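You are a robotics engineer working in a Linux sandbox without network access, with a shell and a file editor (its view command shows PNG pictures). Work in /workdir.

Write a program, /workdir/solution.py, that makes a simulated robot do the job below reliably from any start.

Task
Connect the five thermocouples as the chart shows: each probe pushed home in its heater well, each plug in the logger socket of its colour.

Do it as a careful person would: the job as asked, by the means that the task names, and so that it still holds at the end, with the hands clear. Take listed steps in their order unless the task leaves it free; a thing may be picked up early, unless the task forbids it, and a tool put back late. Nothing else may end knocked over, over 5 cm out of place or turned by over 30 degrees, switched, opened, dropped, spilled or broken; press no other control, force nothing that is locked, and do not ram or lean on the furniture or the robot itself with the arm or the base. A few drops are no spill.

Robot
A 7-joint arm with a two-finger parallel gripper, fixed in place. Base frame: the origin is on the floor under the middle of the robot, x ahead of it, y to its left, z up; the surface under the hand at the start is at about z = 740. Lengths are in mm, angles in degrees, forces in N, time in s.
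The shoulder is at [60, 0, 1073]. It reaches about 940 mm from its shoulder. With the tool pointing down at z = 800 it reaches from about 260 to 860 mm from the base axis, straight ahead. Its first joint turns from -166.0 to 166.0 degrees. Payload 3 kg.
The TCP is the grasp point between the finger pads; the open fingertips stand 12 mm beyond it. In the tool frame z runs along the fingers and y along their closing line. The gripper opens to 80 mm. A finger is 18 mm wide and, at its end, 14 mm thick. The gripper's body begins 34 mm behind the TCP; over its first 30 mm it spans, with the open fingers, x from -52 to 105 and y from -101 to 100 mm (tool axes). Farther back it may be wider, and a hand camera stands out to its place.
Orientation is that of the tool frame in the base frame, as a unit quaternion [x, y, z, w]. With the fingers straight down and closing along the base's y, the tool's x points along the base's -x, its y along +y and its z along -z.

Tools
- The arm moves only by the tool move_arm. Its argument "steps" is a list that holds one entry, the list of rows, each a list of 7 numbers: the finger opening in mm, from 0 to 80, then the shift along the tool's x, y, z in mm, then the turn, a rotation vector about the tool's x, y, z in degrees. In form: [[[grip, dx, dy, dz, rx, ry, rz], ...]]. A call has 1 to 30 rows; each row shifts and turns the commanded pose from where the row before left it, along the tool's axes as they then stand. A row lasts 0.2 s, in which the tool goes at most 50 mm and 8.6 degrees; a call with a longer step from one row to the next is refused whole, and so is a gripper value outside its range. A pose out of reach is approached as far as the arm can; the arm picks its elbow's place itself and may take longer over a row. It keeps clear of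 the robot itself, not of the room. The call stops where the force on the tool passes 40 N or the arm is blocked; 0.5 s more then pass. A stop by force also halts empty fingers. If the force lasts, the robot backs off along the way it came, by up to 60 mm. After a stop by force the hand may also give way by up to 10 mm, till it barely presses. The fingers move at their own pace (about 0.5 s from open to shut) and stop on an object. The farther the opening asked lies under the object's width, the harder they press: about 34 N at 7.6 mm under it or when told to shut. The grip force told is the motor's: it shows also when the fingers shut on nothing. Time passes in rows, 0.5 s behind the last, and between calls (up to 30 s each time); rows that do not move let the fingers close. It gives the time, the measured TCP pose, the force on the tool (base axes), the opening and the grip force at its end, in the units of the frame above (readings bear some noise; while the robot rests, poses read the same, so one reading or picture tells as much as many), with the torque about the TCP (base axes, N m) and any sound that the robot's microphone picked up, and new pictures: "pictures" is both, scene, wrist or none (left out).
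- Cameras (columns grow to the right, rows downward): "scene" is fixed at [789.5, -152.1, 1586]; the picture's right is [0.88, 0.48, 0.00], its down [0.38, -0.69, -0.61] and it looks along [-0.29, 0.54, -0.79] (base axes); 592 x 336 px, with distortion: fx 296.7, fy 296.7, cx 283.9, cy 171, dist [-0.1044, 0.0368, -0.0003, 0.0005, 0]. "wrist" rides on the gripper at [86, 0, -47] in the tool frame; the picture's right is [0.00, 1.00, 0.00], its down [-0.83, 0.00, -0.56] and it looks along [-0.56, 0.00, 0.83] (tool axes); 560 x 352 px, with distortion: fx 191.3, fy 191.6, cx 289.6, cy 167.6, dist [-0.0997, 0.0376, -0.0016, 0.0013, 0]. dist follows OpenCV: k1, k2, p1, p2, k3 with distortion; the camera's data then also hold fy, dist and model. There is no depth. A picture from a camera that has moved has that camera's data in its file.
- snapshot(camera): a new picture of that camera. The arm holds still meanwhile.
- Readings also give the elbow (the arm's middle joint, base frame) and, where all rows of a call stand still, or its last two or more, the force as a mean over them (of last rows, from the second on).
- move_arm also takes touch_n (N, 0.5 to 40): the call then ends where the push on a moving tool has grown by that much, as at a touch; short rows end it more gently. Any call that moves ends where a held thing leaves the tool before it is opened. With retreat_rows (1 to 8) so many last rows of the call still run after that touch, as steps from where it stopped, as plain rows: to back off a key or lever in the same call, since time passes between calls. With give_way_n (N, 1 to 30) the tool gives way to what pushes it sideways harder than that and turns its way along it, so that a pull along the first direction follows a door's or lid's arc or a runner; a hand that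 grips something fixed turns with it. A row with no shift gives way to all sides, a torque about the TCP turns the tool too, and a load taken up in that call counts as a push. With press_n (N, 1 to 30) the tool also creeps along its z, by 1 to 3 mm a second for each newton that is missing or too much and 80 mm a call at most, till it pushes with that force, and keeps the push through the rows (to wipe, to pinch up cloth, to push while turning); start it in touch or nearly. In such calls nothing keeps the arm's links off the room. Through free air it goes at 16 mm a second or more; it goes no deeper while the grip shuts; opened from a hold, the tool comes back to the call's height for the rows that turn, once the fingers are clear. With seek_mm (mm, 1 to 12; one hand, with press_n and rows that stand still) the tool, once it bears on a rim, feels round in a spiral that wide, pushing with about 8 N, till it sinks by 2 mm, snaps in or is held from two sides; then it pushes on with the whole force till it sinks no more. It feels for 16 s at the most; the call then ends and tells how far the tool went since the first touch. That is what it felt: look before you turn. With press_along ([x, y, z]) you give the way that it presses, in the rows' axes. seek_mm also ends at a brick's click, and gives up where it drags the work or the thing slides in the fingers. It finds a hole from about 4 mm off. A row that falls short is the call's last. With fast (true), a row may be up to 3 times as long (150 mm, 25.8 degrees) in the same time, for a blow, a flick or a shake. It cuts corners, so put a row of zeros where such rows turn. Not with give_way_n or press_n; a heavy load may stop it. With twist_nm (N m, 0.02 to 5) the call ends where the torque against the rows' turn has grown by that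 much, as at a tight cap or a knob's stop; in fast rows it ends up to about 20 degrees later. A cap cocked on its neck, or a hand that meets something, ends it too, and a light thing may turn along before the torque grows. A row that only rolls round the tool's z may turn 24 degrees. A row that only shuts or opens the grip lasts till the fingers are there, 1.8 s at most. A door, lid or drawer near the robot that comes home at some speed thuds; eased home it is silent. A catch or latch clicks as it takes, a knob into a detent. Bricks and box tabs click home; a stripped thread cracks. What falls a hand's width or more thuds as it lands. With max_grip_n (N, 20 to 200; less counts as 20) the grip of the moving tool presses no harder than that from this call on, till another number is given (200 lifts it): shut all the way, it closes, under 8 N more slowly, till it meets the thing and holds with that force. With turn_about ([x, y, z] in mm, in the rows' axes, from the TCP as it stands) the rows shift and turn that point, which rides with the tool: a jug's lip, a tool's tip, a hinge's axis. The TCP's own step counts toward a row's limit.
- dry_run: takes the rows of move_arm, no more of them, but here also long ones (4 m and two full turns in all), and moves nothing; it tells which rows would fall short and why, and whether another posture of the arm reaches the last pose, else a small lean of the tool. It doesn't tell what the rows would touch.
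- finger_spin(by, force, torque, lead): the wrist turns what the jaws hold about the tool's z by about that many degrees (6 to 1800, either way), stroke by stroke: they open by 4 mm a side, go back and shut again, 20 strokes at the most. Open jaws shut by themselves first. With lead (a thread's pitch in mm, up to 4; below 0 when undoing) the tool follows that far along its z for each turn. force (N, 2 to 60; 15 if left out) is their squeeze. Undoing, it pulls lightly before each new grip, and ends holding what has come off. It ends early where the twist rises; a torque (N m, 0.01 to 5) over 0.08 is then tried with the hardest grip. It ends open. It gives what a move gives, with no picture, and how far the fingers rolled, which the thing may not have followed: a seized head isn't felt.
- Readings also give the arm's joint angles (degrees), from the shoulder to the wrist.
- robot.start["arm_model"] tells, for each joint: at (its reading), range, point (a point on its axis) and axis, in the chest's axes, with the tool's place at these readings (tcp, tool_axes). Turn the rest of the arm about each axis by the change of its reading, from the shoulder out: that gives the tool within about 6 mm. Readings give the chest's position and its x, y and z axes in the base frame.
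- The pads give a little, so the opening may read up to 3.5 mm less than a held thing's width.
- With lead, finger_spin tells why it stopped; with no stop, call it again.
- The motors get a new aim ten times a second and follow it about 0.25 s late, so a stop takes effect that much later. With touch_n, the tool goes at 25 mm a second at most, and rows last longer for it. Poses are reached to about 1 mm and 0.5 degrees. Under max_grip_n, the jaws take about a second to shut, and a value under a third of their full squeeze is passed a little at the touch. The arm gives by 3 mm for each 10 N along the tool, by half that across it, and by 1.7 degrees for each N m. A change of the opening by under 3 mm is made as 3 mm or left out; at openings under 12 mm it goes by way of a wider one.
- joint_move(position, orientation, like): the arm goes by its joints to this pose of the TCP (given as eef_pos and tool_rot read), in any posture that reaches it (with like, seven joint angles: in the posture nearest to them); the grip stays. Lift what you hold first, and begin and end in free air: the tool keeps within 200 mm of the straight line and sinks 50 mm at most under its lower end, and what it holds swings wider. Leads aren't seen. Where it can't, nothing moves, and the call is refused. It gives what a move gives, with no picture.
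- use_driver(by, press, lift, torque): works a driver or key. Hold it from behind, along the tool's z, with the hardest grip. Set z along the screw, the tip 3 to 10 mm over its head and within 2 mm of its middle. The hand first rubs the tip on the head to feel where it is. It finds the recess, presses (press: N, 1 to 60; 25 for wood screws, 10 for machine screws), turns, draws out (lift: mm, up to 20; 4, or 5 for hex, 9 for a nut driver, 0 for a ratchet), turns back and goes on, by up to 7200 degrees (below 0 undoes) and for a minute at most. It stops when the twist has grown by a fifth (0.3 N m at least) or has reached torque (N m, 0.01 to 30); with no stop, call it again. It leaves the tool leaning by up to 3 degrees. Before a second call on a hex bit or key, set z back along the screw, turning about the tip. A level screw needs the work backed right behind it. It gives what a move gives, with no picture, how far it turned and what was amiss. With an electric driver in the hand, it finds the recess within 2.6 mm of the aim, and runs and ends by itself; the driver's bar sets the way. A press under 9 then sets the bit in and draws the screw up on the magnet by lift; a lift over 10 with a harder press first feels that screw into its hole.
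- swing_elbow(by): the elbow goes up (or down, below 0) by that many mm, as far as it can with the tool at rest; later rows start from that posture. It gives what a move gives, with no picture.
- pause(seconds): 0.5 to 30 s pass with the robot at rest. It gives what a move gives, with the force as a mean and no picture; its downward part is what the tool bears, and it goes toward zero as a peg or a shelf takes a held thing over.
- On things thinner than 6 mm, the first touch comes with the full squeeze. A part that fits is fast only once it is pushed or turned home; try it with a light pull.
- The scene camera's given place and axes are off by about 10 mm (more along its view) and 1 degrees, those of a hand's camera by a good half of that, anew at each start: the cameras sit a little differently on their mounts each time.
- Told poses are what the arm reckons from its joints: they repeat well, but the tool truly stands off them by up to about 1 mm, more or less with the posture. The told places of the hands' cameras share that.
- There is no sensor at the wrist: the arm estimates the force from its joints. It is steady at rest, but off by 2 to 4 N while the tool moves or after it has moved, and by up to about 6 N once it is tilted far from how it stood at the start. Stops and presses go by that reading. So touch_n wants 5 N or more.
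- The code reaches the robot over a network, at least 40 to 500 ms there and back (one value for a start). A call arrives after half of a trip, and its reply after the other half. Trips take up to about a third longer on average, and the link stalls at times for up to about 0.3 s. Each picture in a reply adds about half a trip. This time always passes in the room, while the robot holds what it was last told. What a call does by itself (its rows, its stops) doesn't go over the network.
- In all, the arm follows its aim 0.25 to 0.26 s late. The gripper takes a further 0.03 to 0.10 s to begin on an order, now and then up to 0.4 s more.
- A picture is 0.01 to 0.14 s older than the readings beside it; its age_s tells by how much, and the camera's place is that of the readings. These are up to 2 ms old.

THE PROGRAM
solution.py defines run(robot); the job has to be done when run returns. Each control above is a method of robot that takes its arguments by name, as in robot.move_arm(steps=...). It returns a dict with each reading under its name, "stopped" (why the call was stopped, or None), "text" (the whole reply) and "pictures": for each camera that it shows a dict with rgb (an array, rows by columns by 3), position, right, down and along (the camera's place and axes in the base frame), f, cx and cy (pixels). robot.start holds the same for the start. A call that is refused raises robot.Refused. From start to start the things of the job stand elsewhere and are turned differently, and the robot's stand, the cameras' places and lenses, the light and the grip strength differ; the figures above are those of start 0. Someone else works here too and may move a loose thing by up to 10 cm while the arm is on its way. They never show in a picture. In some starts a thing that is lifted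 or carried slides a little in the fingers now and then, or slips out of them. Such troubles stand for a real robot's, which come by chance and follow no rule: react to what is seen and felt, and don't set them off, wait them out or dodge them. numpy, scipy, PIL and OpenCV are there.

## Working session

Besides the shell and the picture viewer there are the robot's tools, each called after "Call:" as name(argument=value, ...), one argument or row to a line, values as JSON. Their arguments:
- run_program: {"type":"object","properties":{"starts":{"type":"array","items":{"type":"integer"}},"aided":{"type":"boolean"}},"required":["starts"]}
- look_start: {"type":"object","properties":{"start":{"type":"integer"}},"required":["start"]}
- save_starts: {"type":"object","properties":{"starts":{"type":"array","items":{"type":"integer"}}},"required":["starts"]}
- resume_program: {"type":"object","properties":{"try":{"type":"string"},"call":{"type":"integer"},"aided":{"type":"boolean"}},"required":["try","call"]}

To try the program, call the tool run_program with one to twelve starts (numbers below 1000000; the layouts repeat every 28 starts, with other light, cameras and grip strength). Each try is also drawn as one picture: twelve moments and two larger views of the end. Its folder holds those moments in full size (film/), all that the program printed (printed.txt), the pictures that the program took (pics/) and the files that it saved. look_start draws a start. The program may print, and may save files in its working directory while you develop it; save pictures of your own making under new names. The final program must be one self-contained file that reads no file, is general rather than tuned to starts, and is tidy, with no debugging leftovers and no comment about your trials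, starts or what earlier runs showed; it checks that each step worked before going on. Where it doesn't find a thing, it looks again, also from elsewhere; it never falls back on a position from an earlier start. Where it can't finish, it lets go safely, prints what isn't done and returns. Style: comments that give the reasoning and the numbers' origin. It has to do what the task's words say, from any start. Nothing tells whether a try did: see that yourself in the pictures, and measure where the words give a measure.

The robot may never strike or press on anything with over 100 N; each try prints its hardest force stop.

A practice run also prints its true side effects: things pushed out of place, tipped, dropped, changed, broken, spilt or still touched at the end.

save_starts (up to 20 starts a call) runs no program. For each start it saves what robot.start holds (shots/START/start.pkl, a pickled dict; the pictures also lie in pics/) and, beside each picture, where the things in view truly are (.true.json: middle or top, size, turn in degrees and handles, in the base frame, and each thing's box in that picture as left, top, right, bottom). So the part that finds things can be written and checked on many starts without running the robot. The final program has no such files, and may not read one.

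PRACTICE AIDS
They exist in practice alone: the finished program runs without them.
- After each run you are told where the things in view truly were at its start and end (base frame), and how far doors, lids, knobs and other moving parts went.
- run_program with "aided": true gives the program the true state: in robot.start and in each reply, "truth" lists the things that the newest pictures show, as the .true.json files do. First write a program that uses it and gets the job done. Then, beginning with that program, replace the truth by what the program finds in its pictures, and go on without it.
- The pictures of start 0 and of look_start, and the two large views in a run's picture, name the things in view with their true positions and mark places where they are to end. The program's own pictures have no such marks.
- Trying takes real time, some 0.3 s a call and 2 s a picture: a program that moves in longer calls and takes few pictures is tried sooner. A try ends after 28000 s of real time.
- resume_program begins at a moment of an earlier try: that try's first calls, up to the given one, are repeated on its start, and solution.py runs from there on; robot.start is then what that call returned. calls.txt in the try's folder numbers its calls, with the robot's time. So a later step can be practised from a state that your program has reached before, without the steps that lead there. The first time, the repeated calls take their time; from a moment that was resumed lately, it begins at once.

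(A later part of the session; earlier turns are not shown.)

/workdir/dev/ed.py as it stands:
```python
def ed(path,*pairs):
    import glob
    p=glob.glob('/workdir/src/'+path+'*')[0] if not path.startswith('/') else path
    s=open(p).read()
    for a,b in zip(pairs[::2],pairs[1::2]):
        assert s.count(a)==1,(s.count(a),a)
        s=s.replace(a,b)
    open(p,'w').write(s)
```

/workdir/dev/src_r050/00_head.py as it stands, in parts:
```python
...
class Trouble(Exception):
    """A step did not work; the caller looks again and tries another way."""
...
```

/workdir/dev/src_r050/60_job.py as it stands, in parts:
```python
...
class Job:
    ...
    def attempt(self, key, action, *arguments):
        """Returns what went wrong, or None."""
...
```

```bash
cd /workdir; cat src/50_plan.py
```

```text
# ---------------------------------------------------------------- planning

HOVER = 55.0          # the last look is taken from this far above a grasp
LOOP_HEIGHT = 88.0         # the cables of seated probes arch up to 80 mm above the heater
PROBE_LEAN = 45.0
CORNER = (-70.0, 190.0)    # where a plug passes the logger's corner, in its frame
SWEEP_GAP = 40.0       # a cable that is drawn along bows out by about this much
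PEEL_HEIGHT = 250.0    # lifts a lead's loop off the table, but not its other end
TOW_HEIGHT = 8.0       # fingers that draw a cable pass over other cables
# A probe led 300 mm from its plug lifts the whole cable, in front of the other plugs.
# The wide arc first draws it out from under the bends of their cables, too.
ARC, WIDE_ARC = ((-65, 250, 160), (-85, 80, 275)), ((-175, 240, 50), (-180, 110, 210))
NUDGE = 60.0           # takes a part from the logger's wall to where the hand fits


class Grasp:
    """A tool pose, the opening to come down with, and the width of the catch."""

    def __init__(self, pose, opening, width):
        self.pose, self.opening, self.width = pose, opening, width

    def moved(self, pose):
        return Grasp(pose, self.opening, self.width)

    def resembles(self, other):
        change = self.pose.inverse() @ other.pose
        return np.linalg.norm(change.p) < 3 and np.linalg.norm(turn_vector(change.R)) < 7

    def raised(self, by):
        return self.pose.shifted(UP * by), winding(self.pose)


def as_held(part, tool):
    """A part with its pose in the tool frame, once the closing pads have
    centred it and squared it up."""
    lying = tool.inverse() @ part.pose
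    if abs(lying.y[1]) < 0.7:
        return Part(part.colour, part.shape, lying)
    along = unit(lying.x * [1, 0, 1])
    across = np.array([0, 1.0 if part.shape is PROBE else np.sign(lying.y[1]), 0])
    return Part(part.colour, part.shape,
                Pose(lying.p * [1, 0, 1], np.stack([along, across, np.cross(along, across)], 1)))


def fingertips_at(point, axes, height):
    """The tool pose whose lowest fingertip edge is at this height over point."""
    drop = FINGER_TIP * abs(axes[2, 2]) + FINGER_HALF_WIDTH * abs(axes[2, 0])
    ahead = axes[:, 2] * [1, 1, 0] * FINGER_TIP / 2
    return Pose(point * [1, 1, 0] - ahead + UP * (height + drop), axes)


def floor_under(height):
    """The surface at about this height, not counting a cable or two on it.
    In mid-air it is put 3 mm lower, as a height is no surer than that."""
    for floor in TABLE_Z + np.array([0.0, LOGGER_SIZE[2], WELL_HEIGHT]):
        if abs(height - floor) < 8:
            return floor
    return max(height - 3, TABLE_Z)


def underside(part, ahead=0.0):
    return floor_under(part.pose.at(ahead, 0, 0)[2] - np.abs(part.pose.R[2, 1:]) @ part.shape.half[1:])


def working_grasps(part):
    """Grasps from which a part can go straight into its seat, best first.

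    A plug is taken across its width with the camera behind it. A probe has to
    be tipped upright, and the hand fits neither flat on the table nor flat
    over the logger: so it leans half of the way when it takes the probe, and
    the other half at the well. The camera is then on the tip's side."""
    azimuth, floor, width = azimuth_of(part.pose.x), underside(part), 2 * part.shape.half[1]
    if part.shape is PLUG:
        # At 5 mm up the fingers pass over cables that lie beside the plug.
        for lean, gap, opening in itertools.product((0, 20), (1.5, 5.0), (39, 33)):
            yield Grasp(fingertips_at(part.pose.at(-1, 0, 0), tool_axes(azimuth, lean), floor + gap), opening, width)
    else:
        for skew, opening in itertools.product((0, 8, -8), (28, 22)):
            axes = tool_axes(azimuth + skew + 180, PROBE_LEAN, azimuth + skew)
            yield Grasp(fingertips_at(part.pose.p, axes, floor + 0.8), opening + abs(skew) / 4, width)


def moving_grasps(part):
    """Grasps that are good enough to put a part somewhere else."""
    outward, azimuth = azimuth_of(part.pose.p - SHOULDER), azimuth_of(part.pose.x)
    length, width, _ = 2 * part.shape.half

    def across(skews, leans, places=(0,)):
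        for gap, skew, lean, ahead, back in itertools.product((1.0, 4.0), skews, leans, places, (0, 180)):
            heading = azimuth + skew + back
            axes = tool_axes(heading, lean, heading if abs(wrap(heading - outward)) < 90 else heading + 180)
            yield Grasp(fingertips_at(part.pose.at(ahead, 0, 0), axes, underside(part, ahead) + gap),
                        width + 10 + abs(skew) / 2.2, width)

    yield from across((0,) if part.shape is PLUG else (0, 15, -15, 30, -30), (0, 25))
    # Beside the equipment the hand only fits lengthwise. It then takes the end
    # faces just above the nose and the relief; leaning, it gets a whole corner of a plug.
    for lean, toward, heading in itertools.product((20, 32, 10, 2), (90, -90), (90, -90)):
        axes = tool_axes(azimuth + heading, lean, azimuth + toward)
        above, downhill = RELIEF_RADIUS, 0.0
        if part.shape is PLUG:
            above = max(above, PIN_GAP / 2 * np.sin(np.radians(lean)) + PIN_RADIUS)
            downhill = -6 * np.sign(axes[2, 0])
        yield Grasp(Pose(part.pose.p + axes @ [downhill, 0, -FINGER_TIP - above - 0.4], axes), length + 8, length)
    yield from across((0, 15, -15), (10, 30, 38))
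    # A part that leans on something may offer no more than one end.
    yield from across((0, 15, -15, 30, -30), (0, 20, -20, 38, -38), (0.4 * length, -0.4 * length))


class Room:
    """What the hand has to keep clear of, and the plans that follow from it."""

    def __init__(self, bench):
        self.bench = bench
        self.fixed = list(fixtures(bench).values())
        self.loose, self.seated = {}, {}       # Parts by (colour, shape)
        self.origins = {}                      # from where each part was last carried to its seat
        self.snagged = set()
        self.laid = {}                         # the places that each part has been carried to

    def seat(self, colour, shape):
        """The part as it sits when it is home."""
        if shape is PLUG:
            logger, middle = self.bench.logger, SOCKET_HOLES[self.bench.socket_of[colour]].mean(0)
            pose = Pose(logger.to_world(middle) - logger.x * shape.half[0], logger.R)
        else:
            heater, well = self.bench.heater, WELLS[self.bench.well_of[colour]]
            pose = Pose(heater.to_world(well) + UP * shape.half[0], heater.R @ turn([0, 90, 0]))
        return Part(colour, shape, pose)

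    def note_seated(self, seat):
        self.seated[seat.key] = seat
        self.loose.pop(seat.key, None)

    def solids(self, but=None, loose_too=True):
        """The first 25 mm of cable on a seated part are too stiff to push aside."""
        loose, seated = ([part for part in parts.values() if but is None or part.key != but.key]
                         for parts in (self.loose, self.seated))
        return (self.fixed + [part.box(25.0) for part in seated]
                + [box for part in loose if loose_too for box in (part.box(), part.nose_box())])

    def neighbours(self, part):
        """The loose parts that leave no room for a finger beside it."""
        def spine(other):
            return other.pose.p + np.outer(span(-other.shape.half[0], other.shape.half[0] + other.shape.nose, 4),
                                           other.pose.x)

        return [other for other in self.loose.values() if other.key != part.key
                and part.box().distance(spine(other)).min() < other.shape.half[1] + 10]

    def fits(self, pose, opening, solids, margin=6.0, finger_margin=1.0, load=()):
        body = pose.to_world(HAND_POINTS)
        fingers = pose.to_world(np.concatenate([finger_points(opening), np.reshape(load, (-1, 3))]))
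        return body[:, 2].min() > TABLE_Z + 5 and all(
            box.distance(pose.p) > 300 or (box.distance(fingers).min() > finger_margin
                                           and box.distance(body).min() > margin) for box in solids)

    def allows(self, grasp, solids, spare=0.0):
        return (in_reach(grasp.pose, 10 + 2 * spare)
                and self.fits(grasp.pose, grasp.opening, solids, 6 + spare, 1 + spare / 2))

    def uncluttered(self, grasp, scene, colour, body=None):
        """True if the fingers would catch nothing besides what they go for."""
        pose, half_width = grasp.pose, grasp.width / 2
        tips = pose.to_world([[-FINGER_HALF_WIDTH, 0, FINGER_TIP], [FINGER_HALF_WIDTH, 0, FINGER_TIP]])
        lowest = tips[:, 2].min()
        middle = tips[tips[:, 2] < lowest + 4].mean(0)
        along = unit(np.cross(pose.y, UP))
        ys = span(-grasp.opening / 2 - 14, grasp.opening / 2 + 14, 1.5)
        floor = grid(middle * [1, 1, 0] + UP * (floor_under(lowest - 4) + CABLE_RADIUS),
                     pose.y, along, ys, span(-11, 11, 1.5))
        others = [name for name in COLOURS if name != colour]
        checks = [(name, floor[:, abs(ys) < half_width - 2.5] + UP * 13) for name in others if name != "black"]
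        if lowest - floor[0, 0, 2] < CABLE_RADIUS + 0.4:
            # A part's own shadow and side reach some 4 mm beyond it.
            checks += [(name, floor[:, abs(ys) > half_width + (4.5 if name in (colour, "black") else 0)])
                       for name in COLOURS]
        return all((scene.looks(name, points, beside=body if name == colour else None) > 0.33).sum() < 4
                   for name, points in checks if points.size)

    def clutter(self, scene, colours):
        """The points of the table that leads of these colours lie on."""
        logger = self.bench.logger
        top = grid(logger.at(0, 0, CABLE_RADIUS), logger.x, logger.y,
                   span(TABLE_EDGE, 260, 2.5), span(-560, 560, 2.5))
        return np.concatenate([top[scene.looks(name, top) > 0.33] for name in colours] + [[SHOULDER]])

    def grasps(self, choices, part, scene=None):
        """The choices that fit; with a scene, only those clear of cables."""
        solids = self.solids(part)
        return (grasp for grasp in choices(part)
                if self.allows(grasp, solids) and self.fits(grasp.pose, grasp.width, solids)
                and (scene is None or self.uncluttered(grasp, scene, part.colour, part.box())))

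    def handy(self, part, solids):
        """True if a part left here can be taken even if it settles a bit off."""
        place = self.bench.logger.to_local(part.pose.p)
        nose = self.bench.logger.to_local(part.pose.at(part.shape.half[0] + part.shape.nose, 0, 0))
        return place[0] > TABLE_EDGE + 55 and nose[0] > TABLE_EDGE and all(
            self.allows(next(working_grasps(Part(part.colour, part.shape, part.pose @ upright(np.zeros(3), yaw)))),
                        solids, 10) for yaw in (0, 12, -12))

    def side(self, point):
        """1 to the left of the logger's middle, -1 to the right."""
        return 1 if self.bench.logger.to_local(point)[1] > 0 else -1

    def unplugged(self):
        return [colour for colour in COLOURS if (colour, PLUG) not in self.seated]

    def swept(self):
        """Points of the table that cables have yet to be drawn across: those
        of leads at the back are pulled tight round the logger's corner."""
        logger, points = self.bench.logger, [SHOULDER[None]]
        for probe in filter(None, (self.loose.get((colour, PROBE)) for colour in self.unplugged())):
            if logger.to_local(probe.tail)[0] > LOGGER_SIZE[0]:
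                leg = probe.pose.p - np.outer(span(-50, CABLE_LENGTH / 2, 15), probe.pose.x)
                points += [leg + t * (logger.at(u, self.side(probe.tail) * v, 0) - leg)
                           for u, v in itertools.product((0, CORNER[0]), (LOGGER_SIZE[1] / 2, CORNER[1]))
                           for t in span(0, 1, 0.05)]
        return cKDTree(np.concatenate(points))

    def resting_places(self, part, scene):
        """Free places to lay a part where it is handy, the cheapest first.
        Costs are in mm of carrying."""
        logger, solids, swept = self.bench.logger, self.solids(part), self.swept()
        key = (part.colour, PROBE if part.shape is PLUG else PLUG)
        anchor = (self.seated.get(key) or self.loose.get(key) or part).tail
        # A probe's cable goes along with it; half of a plug's stays where it lies.
        clutter = cKDTree(self.clutter(scene, [c for c in COLOURS if c != part.colour or part.shape is PLUG]))
        places = grid(logger.at(0, 0, part.shape.half[2]), logger.x, logger.y,
                      span(-120, 160, 20), span(-440, 440, 20)).reshape(-1, 3)
        carried = np.linalg.norm(places - part.pose.p, axis=1)
        if part.shape is PLUG:
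            extra = 0.3 * np.linalg.norm(places - logger.at(-70, 0, 0), axis=1)
        else:
            # Its cable should not come to lie on a lead that has yet to be moved.
            later, bend = cKDTree(self.clutter(scene, self.unplugged())), anchor - 50 * logger.x
            extra = 200 * np.any([later.query(places + t * (bend - places))[0] < 12 for t in span(0, 1, 0.07)], 0)
            # One that got lost on its way goes back to its own side, not across the other cables.
            extra += 400 * (self.side(self.origins.get(part.key, part.pose.p)) * logger.to_local(places)[:, 1] < 0)
        # A place that was tried before was not handy after all, or its cable did not let it lie there.
        for place in self.laid.get(part.key, []):
            extra += 120 * (np.linalg.norm(places - place, axis=1) < 65)
        choices = []
        for change in span(-180, 165, 15):
            way = level(azimuth_of(part.pose.x) + change)
            reach = np.linalg.norm(places - 60 * way - anchor, axis=1)
            gap = np.min([clutter.query(places + k * way)[0] for k in (-15, 0, 15)]
                         + [box.distance(places + k * way) for box in solids for k in (-25, 0, 40)], 0)
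            cost = carried + extra + abs(change) + 10 * np.maximum(38 - gap, 0)
            if part.shape is PROBE:
                # Spare cable bulges out behind the probe, and should stay on the table.
                bulge = logger.to_local(places - 60 * way)[:, 0] - (CABLE_LENGTH - 90 - reach) / 2
                cost += (2 * np.maximum(TABLE_EDGE - bulge, 0)
                         + 4 * sum(np.maximum(SWEEP_GAP - swept.query(places + k * way)[0], 0) for k in (0, 55)))
            choices += [(cost[i], i, change)
                        for i in np.flatnonzero((gap > 16) & (reach < CABLE_LENGTH - 90) & (carried > 35))]
        for _, i, change in sorted(choices):
            laid = Part(part.colour, part.shape, upright(places[i], azimuth_of(part.pose.x) + change))
            if self.handy(laid, solids):
                yield laid, change

    def pinches(self, colour, cable, seen, scene):
        """(index, grasp) for points of a traced cable, from its start on."""
        solids = self.solids()
        for i in range(3, len(cable) - 2, 2):
            point, along = cable[i], cable[i + 2] - cable[i - 2]
            if (seen[i - 1:i + 2].min() < 0.25 or self.bench.logger.to_local(point)[0] < TABLE_EDGE + 8
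                    or point[2] > cable[0, 2] + 15):
                continue
            for skew, back in itertools.product((0, 25, -25), (180, 0)):
                axes = tool_axes(azimuth_of(along) + back + skew)
                grasp = Grasp(fingertips_at(point, axes, max(TABLE_Z, point[2] - 9)), 15 + abs(skew) / 3,
                              2 * CABLE_RADIUS + 0.5 + abs(skew) / 2.5)
                if self.allows(grasp, solids) and self.uncluttered(grasp, scene, colour):
                    yield i, grasp
                    break

    def tows(self, part, scene):
        """(grasp, pull, outcome) that draw a part by its cable, the most promising
        first. The pulls are nearly straight, as a cable drawn sideways springs back."""
        cable, seen = scene.cable(part)
        solids, logger, start = self.solids(part), self.bench.logger, part.pose.p
        clutter, width = cKDTree(self.clutter(scene, set(COLOURS) - {part.colour})), part.shape.half[1]
        least, plans = max(40, part.free + 20) if part.covered else 40, []
        for i, grasp in list(self.pinches(part.colour, cable, seen, scene))[:16:2]:
            for veer, length in itertools.product(span(-30, 30, 10), span(40, 180, 20)):
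                pull = length * level(azimuth_of(cable[i] - start) + veer)
                way = (cable[i] + pull - start) * [1, 1, 0]
                travel = np.linalg.norm(way) - TRACE_STEP * i - np.linalg.norm(part.tail - start)
                track = start + np.outer(span(0, travel, 5), unit(way))
                if (travel > least and logger.to_local(track[-1])[0] > TABLE_EDGE + 70
                        and logger.to_local(start + way)[0] > TABLE_EDGE - 20):
                    # In mm of pulling: what scrapes along the equipment, runs over other
                    # leads or ends near them; a far pinch makes the outcome less sure.
                    scrape = np.maximum(width + 5 - np.min([box.distance(track) for box in self.fixed], 0), 0)
                    gaps = clutter.query(track)[0]
                    cost = (length + 2 * (i + abs(veer)) + 2 * scrape.sum() + 8 * (gaps < width).sum()
                            + 8 * max(30 - gaps[-1], 0))
                    laid = Part(part.colour, part.shape, upright(
                        track[-1] * [1, 1, 0] + UP * (TABLE_Z + part.shape.half[2]), azimuth_of(-way)))
                    # Needing a second tow is as bad as 250 mm more.
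                    plans += [(cost + 250 * (not final), final, grasp, pull, laid) for final in (True, False)]
        for _, final, grasp, pull, laid in sorted(plans, key=lambda plan: plan[0]):
            if (not final or any(self.allows(g, self.fixed, 6) for g in moving_grasps(laid))) and all(
                    self.allows(grasp.moved(grasp.pose.shifted(UP * TOW_HEIGHT + t * pull)), solids)
                    for t in span(0, 1, 0.125)):
                yield grasp, pull, laid

    def nudges(self, part, alone):
        """(grasp, push) for shut fingers to shove a part with, alone or with the
        loose parts in its way; those first that gain the most room. At 4 mm up
        the fingers pass over cables, but not under a tip."""
        solids, facing = self.solids(part, alone), azimuth_of(self.bench.logger.x)
        standing = self.solids(part) + [part.box(), part.nose_box()]
        half, plans = part.shape.half[0], []
        for ahead, azimuth in itertools.product(span(5 - half, half + part.shape.nose - 10, 12), span(0, 345, 15)):
            point, way = part.pose.at(ahead, 0, 0), level(facing + azimuth)
            gaps = np.min([box.distance(point + np.outer(span(0, NUDGE, 10), way)) for box in solids], 0)
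            if gaps.min() > min(gaps[0] - 1, 15):
                # Pushed far from its middle, a part turns more than it goes.
                plans.append((0.3 * abs(ahead) - gaps[-1], point, way))
        for _, point, way in sorted(plans, key=lambda plan: plan[0]):
            for back, lean, heading in itertools.product((20, 30, 40), (0, 20, -20), (0, 90, -90, 45, -45)):
                start = fingertips_at(point - back * way, tool_axes(facing + heading, lean), underside(part) + 4)
                if self.fits(start, 0, standing, finger_margin=2) and all(
                        self.allows(Grasp(start.shifted(k * way), 0, 0), solids) for k in span(0, back + NUDGE, 8)):
                    yield Grasp(start, 0, 0), (back + NUDGE) * way
                    break

    def route(self, start, goal, opening, held=None):
        """A path between two (pose, heading): up, across and down, as low as
        clears everything. The hand turns upright, so that the ends of its
        body cannot dip under a cable."""
        (first, facing), (last, heading) = start, goal
        solids = self.solids(held)
        load = () if held is None else held.pose.to_world(
            np.r_[held.shape.corners, [[held.shape.half[0] + held.shape.nose, 0, 0]]])
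        # A plug goes round the logger's corner, so that its cable stays on the table.
        (u, v, _), (_, bound, _) = self.bench.logger.to_local([first.p, last.p])
        corner = self.bench.logger.at(CORNER[0], np.clip(v, -CORNER[1], CORNER[1]), 0)
        rounding = held is not None and held.shape is PLUG and u > CORNER[0] and abs(bound) < min(abs(v), CORNER[1])
        places = np.array([first.p] + [corner] * bool(rounding) + [last.p]) * [1, 1, 0]
        covered = np.cumsum(np.r_[0, np.linalg.norm(np.diff(places, axis=0), axis=1) + 1e-3])
        headings = facing + (heading - facing) * covered / covered[-1]
        lowest = max(first.p[2], last.p[2])
        for height in span(lowest, max(lowest, TABLE_Z + 340), 15):
            stops = places + UP * height
            if held is not None:
                # Rising at a slant keeps the cable slack.
                stops[0] += min(0.7 * (height - first.p[2]), covered[1] / 2) * unit(places[1] - places[0])
            path = [upright_stop(p, h) for p, h in zip(stops, headings)]
            if abs(heading - facing) < 25:
                path[0], path[-1] = (Pose(stops[0], first.R), facing), (Pose(stops[-1], last.R), heading)
            path.append(goal)
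            if all(self.fits(p, opening, solids, *((14, 14) if p.p[2] > height - 1 else (4, 1)), load)
                   for p, _ in list(along_path(start, path, 20, 10))[1:]):
                return path
        raise Trouble("there is no free way for the hand")

    def may_hook(self, colour, point):
        """A probe that comes straight from behind the logger's face draws its
        cable under the outermost plug; True if it would then be too short."""
        logger = self.bench.logger
        hook = logger.at(0, self.side(point) * (2 * SOCKET_PITCH + PLUG.half[1]), SOCKET_HEIGHT)
        ends = np.array([self.seat(colour, PLUG).tail, self.seat(colour, PROBE).tail + UP * (PROBE.nose + 14)])
        # Three bends take up some 60 mm.
        return logger.to_local(point)[0] > 55 and np.linalg.norm(ends - hook, axis=1).sum() > CABLE_LENGTH - 60

    def delivery(self, start, held):
        """The path that brings a lifted part to just before its seat."""
        logger, seat, side = self.bench.logger, self.seat(*held.key), self.side(start[0].p)
        before = (seat.pose @ held.pose.inverse()).shifted(-seat.pose.x * (held.shape.nose + 20))
        if held.shape is PROBE:
            before = before.shifted(-logger.x * 50 + UP * (LOOP_HEIGHT - 20))
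        path = self.route(start, (before, winding(before)), 2 * held.shape.half[1], held)
        if held.shape is PROBE and (held.key in self.snagged or self.may_hook(held.colour, start[0].p)):
            plug = self.seat(held.colour, PLUG).tail
            arc = np.array(WIDE_ARC if held.key in self.snagged else ARC) * [1, side, 1]
            low, high = (upright_stop(plug + logger.R @ place, start[1] + share * (winding(before) - start[1]))
                         for place, share in zip(arc, (0.35, 0.7)))
            return self.route(start, low, 2 * held.shape.half[1], held) + [high] + path[-2:]
        earlier = [part for (colour, _), part in self.loose.items() if colour not in self.unplugged()]
        if held.shape is PLUG and (held.key in self.snagged or side in [self.side(part.pose.p) for part in earlier]):
            # Drawn along the table, the loop would catch on the leads before it.
            # So it is peeled off the table first, and laid down on top of them.
            for i, height in enumerate((PEEL_HEIGHT, PEEL_HEIGHT / 2)[:len(path) - 2]):
                pose, heading = path[i]
                path[i] = pose.shifted(UP * max(TABLE_Z + height - pose.p[2], 0)), heading
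        return path
```

```bash
cd /workdir/dev; python3 pf.py 51 191 list 176 260
```

```text
176[-50,1,46] 182[-34,0,97] 183[102,-242,264] 185[147,-287,203] 186[183,-193,204] 188[203,-243,71] 195[-55,95,45] 196[-50,95,46] 202[-35,95,97] 203[-105,1,265] 204[-5,-70,203] 205[-25,51,204] 208[-94,-92,67] 215[-169,-159,75] 216[-212,-106,264] 217[-112,-175,204] 218[-133,-55,203] 221[-103,-101,73] 226[-54,-47,48] 227[-48,-46,47] 234[-9,-47,100] 235[-78,-177,263] 236[22,-246,204] 237[3,-126,203] 240[-69,-134,72] 248[77,43,237] 249[135,43,157] 255[87,42,153] 256[-105,1,265] 258[-105,1,263] 259[-5,-69,204] 260[-25,50,204]
```

```bash
cd /workdir/dev; rm -f ../v/a.png; python3 pf.py 51 191 3 0.85 185 195 203 205 208 215 216 218 221 226 235 256
```

```text
(no output)
```

View /workdir/v/a.png

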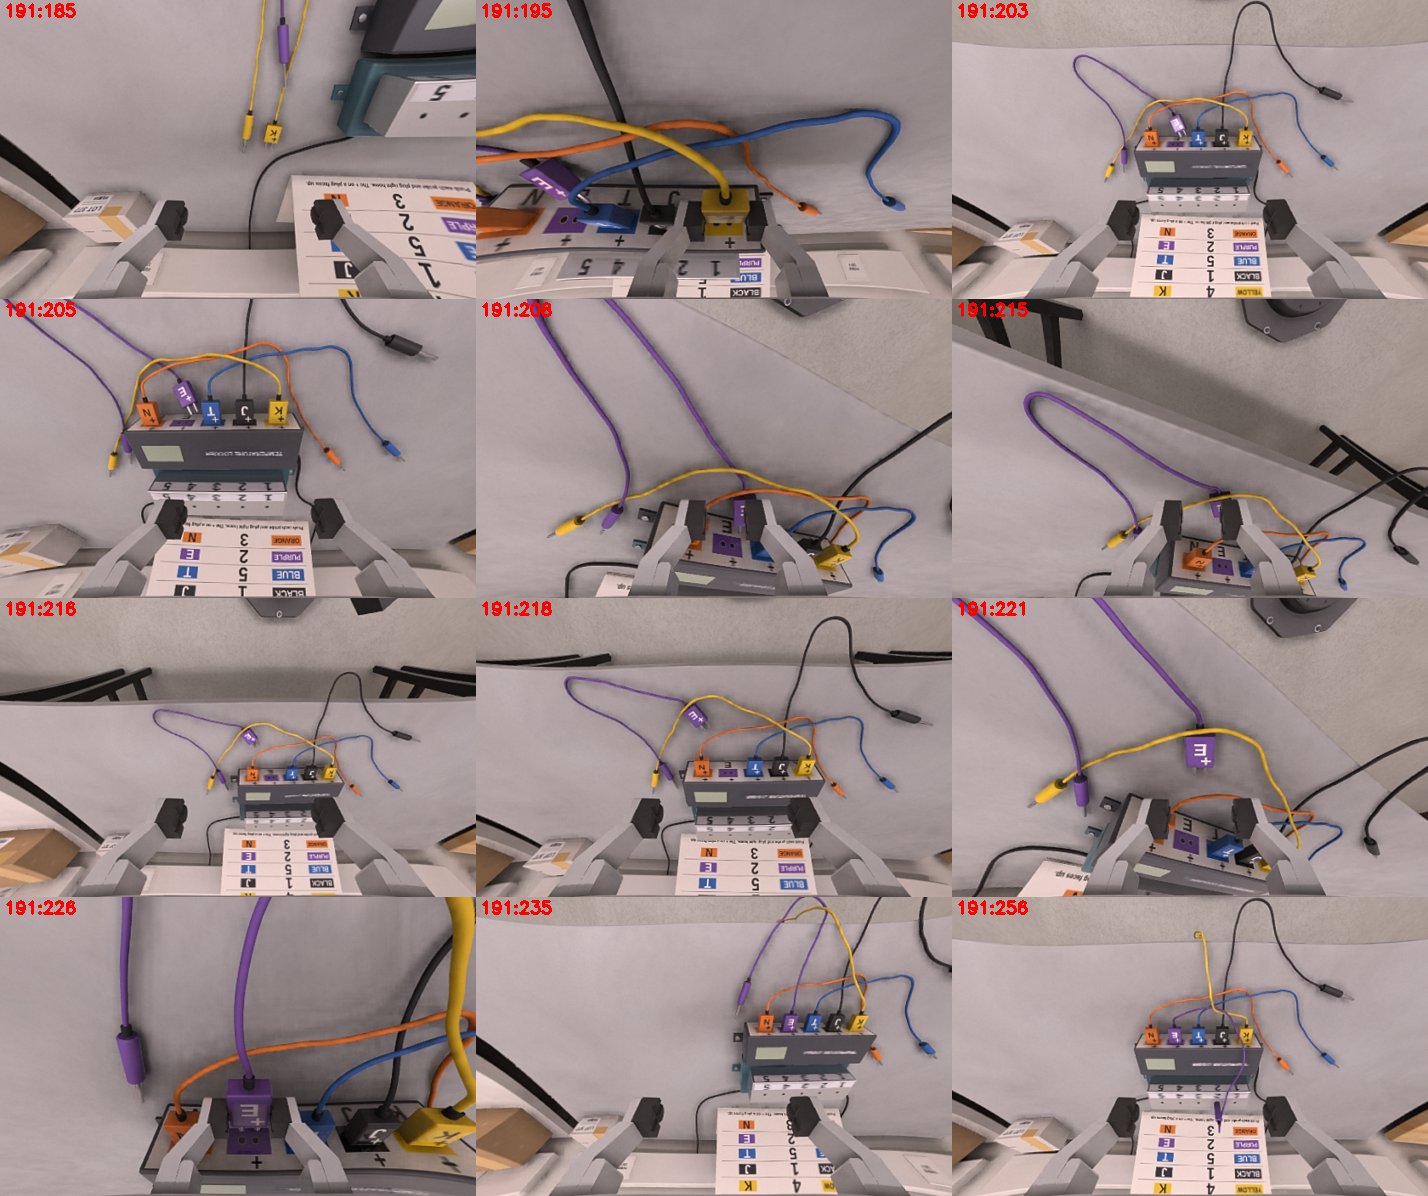

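```bash
cd /workdir/dev; python3 pf.py 51 191 list 60 104; rm -f ../v/a.png; python3 pf.py 51 191 3 0.85 $(python3 pf.py 51 191 list 88 103 | sed 's/\[[^]]*\]//g' | awk '{print $(NF-2),$(NF-1),$NF}') 104 106 129 130 131 134; sed -n 88,135p ../runs/051_start191/calls.txt | awk '{printf "%s:%s:%s ",$1,$2,substr($4,1,1)}'
```

```text
62[-100,257,46] 67[-100,234,66] 68[-34,-192,264] 71[-35,-193,263] 72[66,-263,204] 73[46,-142,203] 80[73,-203,76] 86[-78,-169,53] 92[-75,-178,79] 93[-185,-159,263] 95[-85,-229,203] 96[-106,-109,204] 99[-79,-155,69] 104[-54,-46,44]
88:266.2:m 89:267.3:m 90:269.8:m 91:270.8:m 92:272.1:m 93:274.6:m 94:275.7:m 95:277.4:m 96:279.9:m 97:281.0:m 98:282.8:m 99:285.4:m 100:286.7:m 101:288.9:m 102:291.1:m 103:293.4:m 104:296.6:m 105:297.5:m 106:299.6:m 107:301.5:m 108:303.2:m 109:305.1:m 110:306.3:m 111:308.3:m 112:311.5:m 113:313.6:j 114:314.6:m 115:317.0:m 116:318.9:m 117:329.9:d 118:332.6:m 119:335.1:m 120:337.5:m 121:338.6:m 122:340.6:m 123:364.1:m 124:373.7:m 125:374.6:m 126:375.7:m 127:378.4:m 128:381.4:m 129:384.2:m 130:385.6:m 131:387.7:m 132:391.9:m 133:394.0:m 134:396.2:m 135:408.5:m 
```

View /workdir/v/a.png

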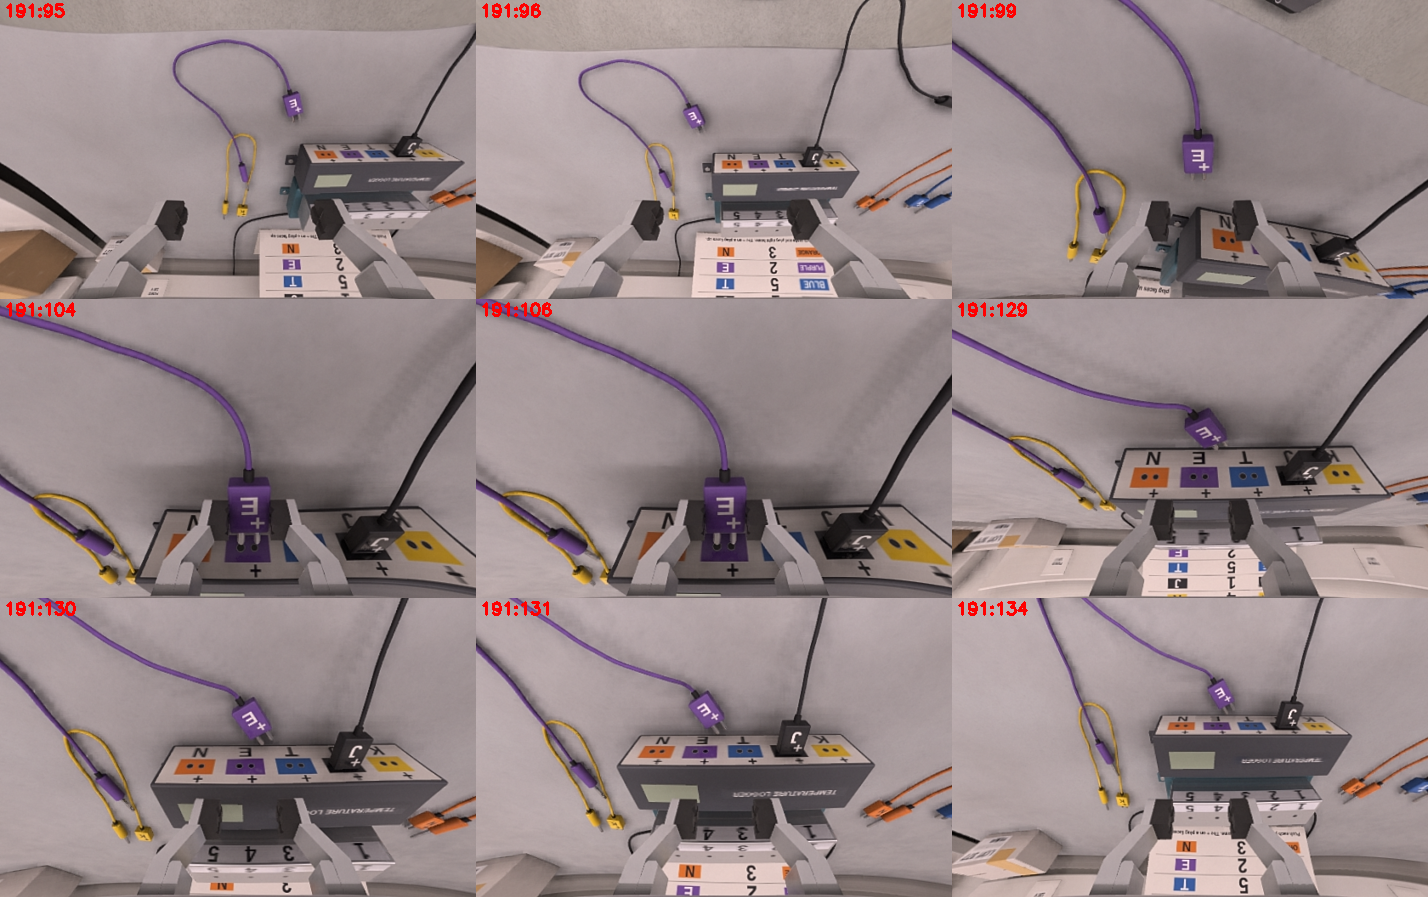

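```bash
cd /workdir/dev; cat > /tmp/e.py <<'EOF'
from ed import ed
ed('60', '''class Job:
''', '''class Lost(Trouble):
    """The part is nowhere to be seen; it may turn up once the others have gone."""


class Job:
''',
'''        raise Trouble("it is nowhere to be seen")''', '''        raise Lost("it is nowhere to be seen")''',
'''            if key in self.room.seated or (steps > 1 and key not in self.room.loose):
                return
            trouble = self.attempt(key, self.advance, key, steps, misses)
''', '''            if key in self.room.seated:
                return
            trouble = self.attempt(key, self.advance, key, steps, misses)
            if isinstance(trouble, Lost) and misses:
                return
''',
'''        except Trouble:
            # It may have stayed in its seat''', '''        except Trouble:
            # It may have stayed in its seat''')
EOF
PYTHONPATH=. python3 /tmp/e.py; sh build.sh; diff ../src/60_job.py src_r050/60_job.py | head -30
```

```text
20,23d19
< class Lost(Trouble):
<     """The part is nowhere to be seen; it may turn up once the others have gone."""
< 
< 
108c104
<         raise Lost("it is nowhere to be seen")
---
>         raise Trouble("it is nowhere to be seen")
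540c536
<             if key in self.room.seated:
---
>             if key in self.room.seated or (steps > 1 and key not in self.room.loose):
543,544d538
<             if isinstance(trouble, Lost) and misses:
<                 return
```

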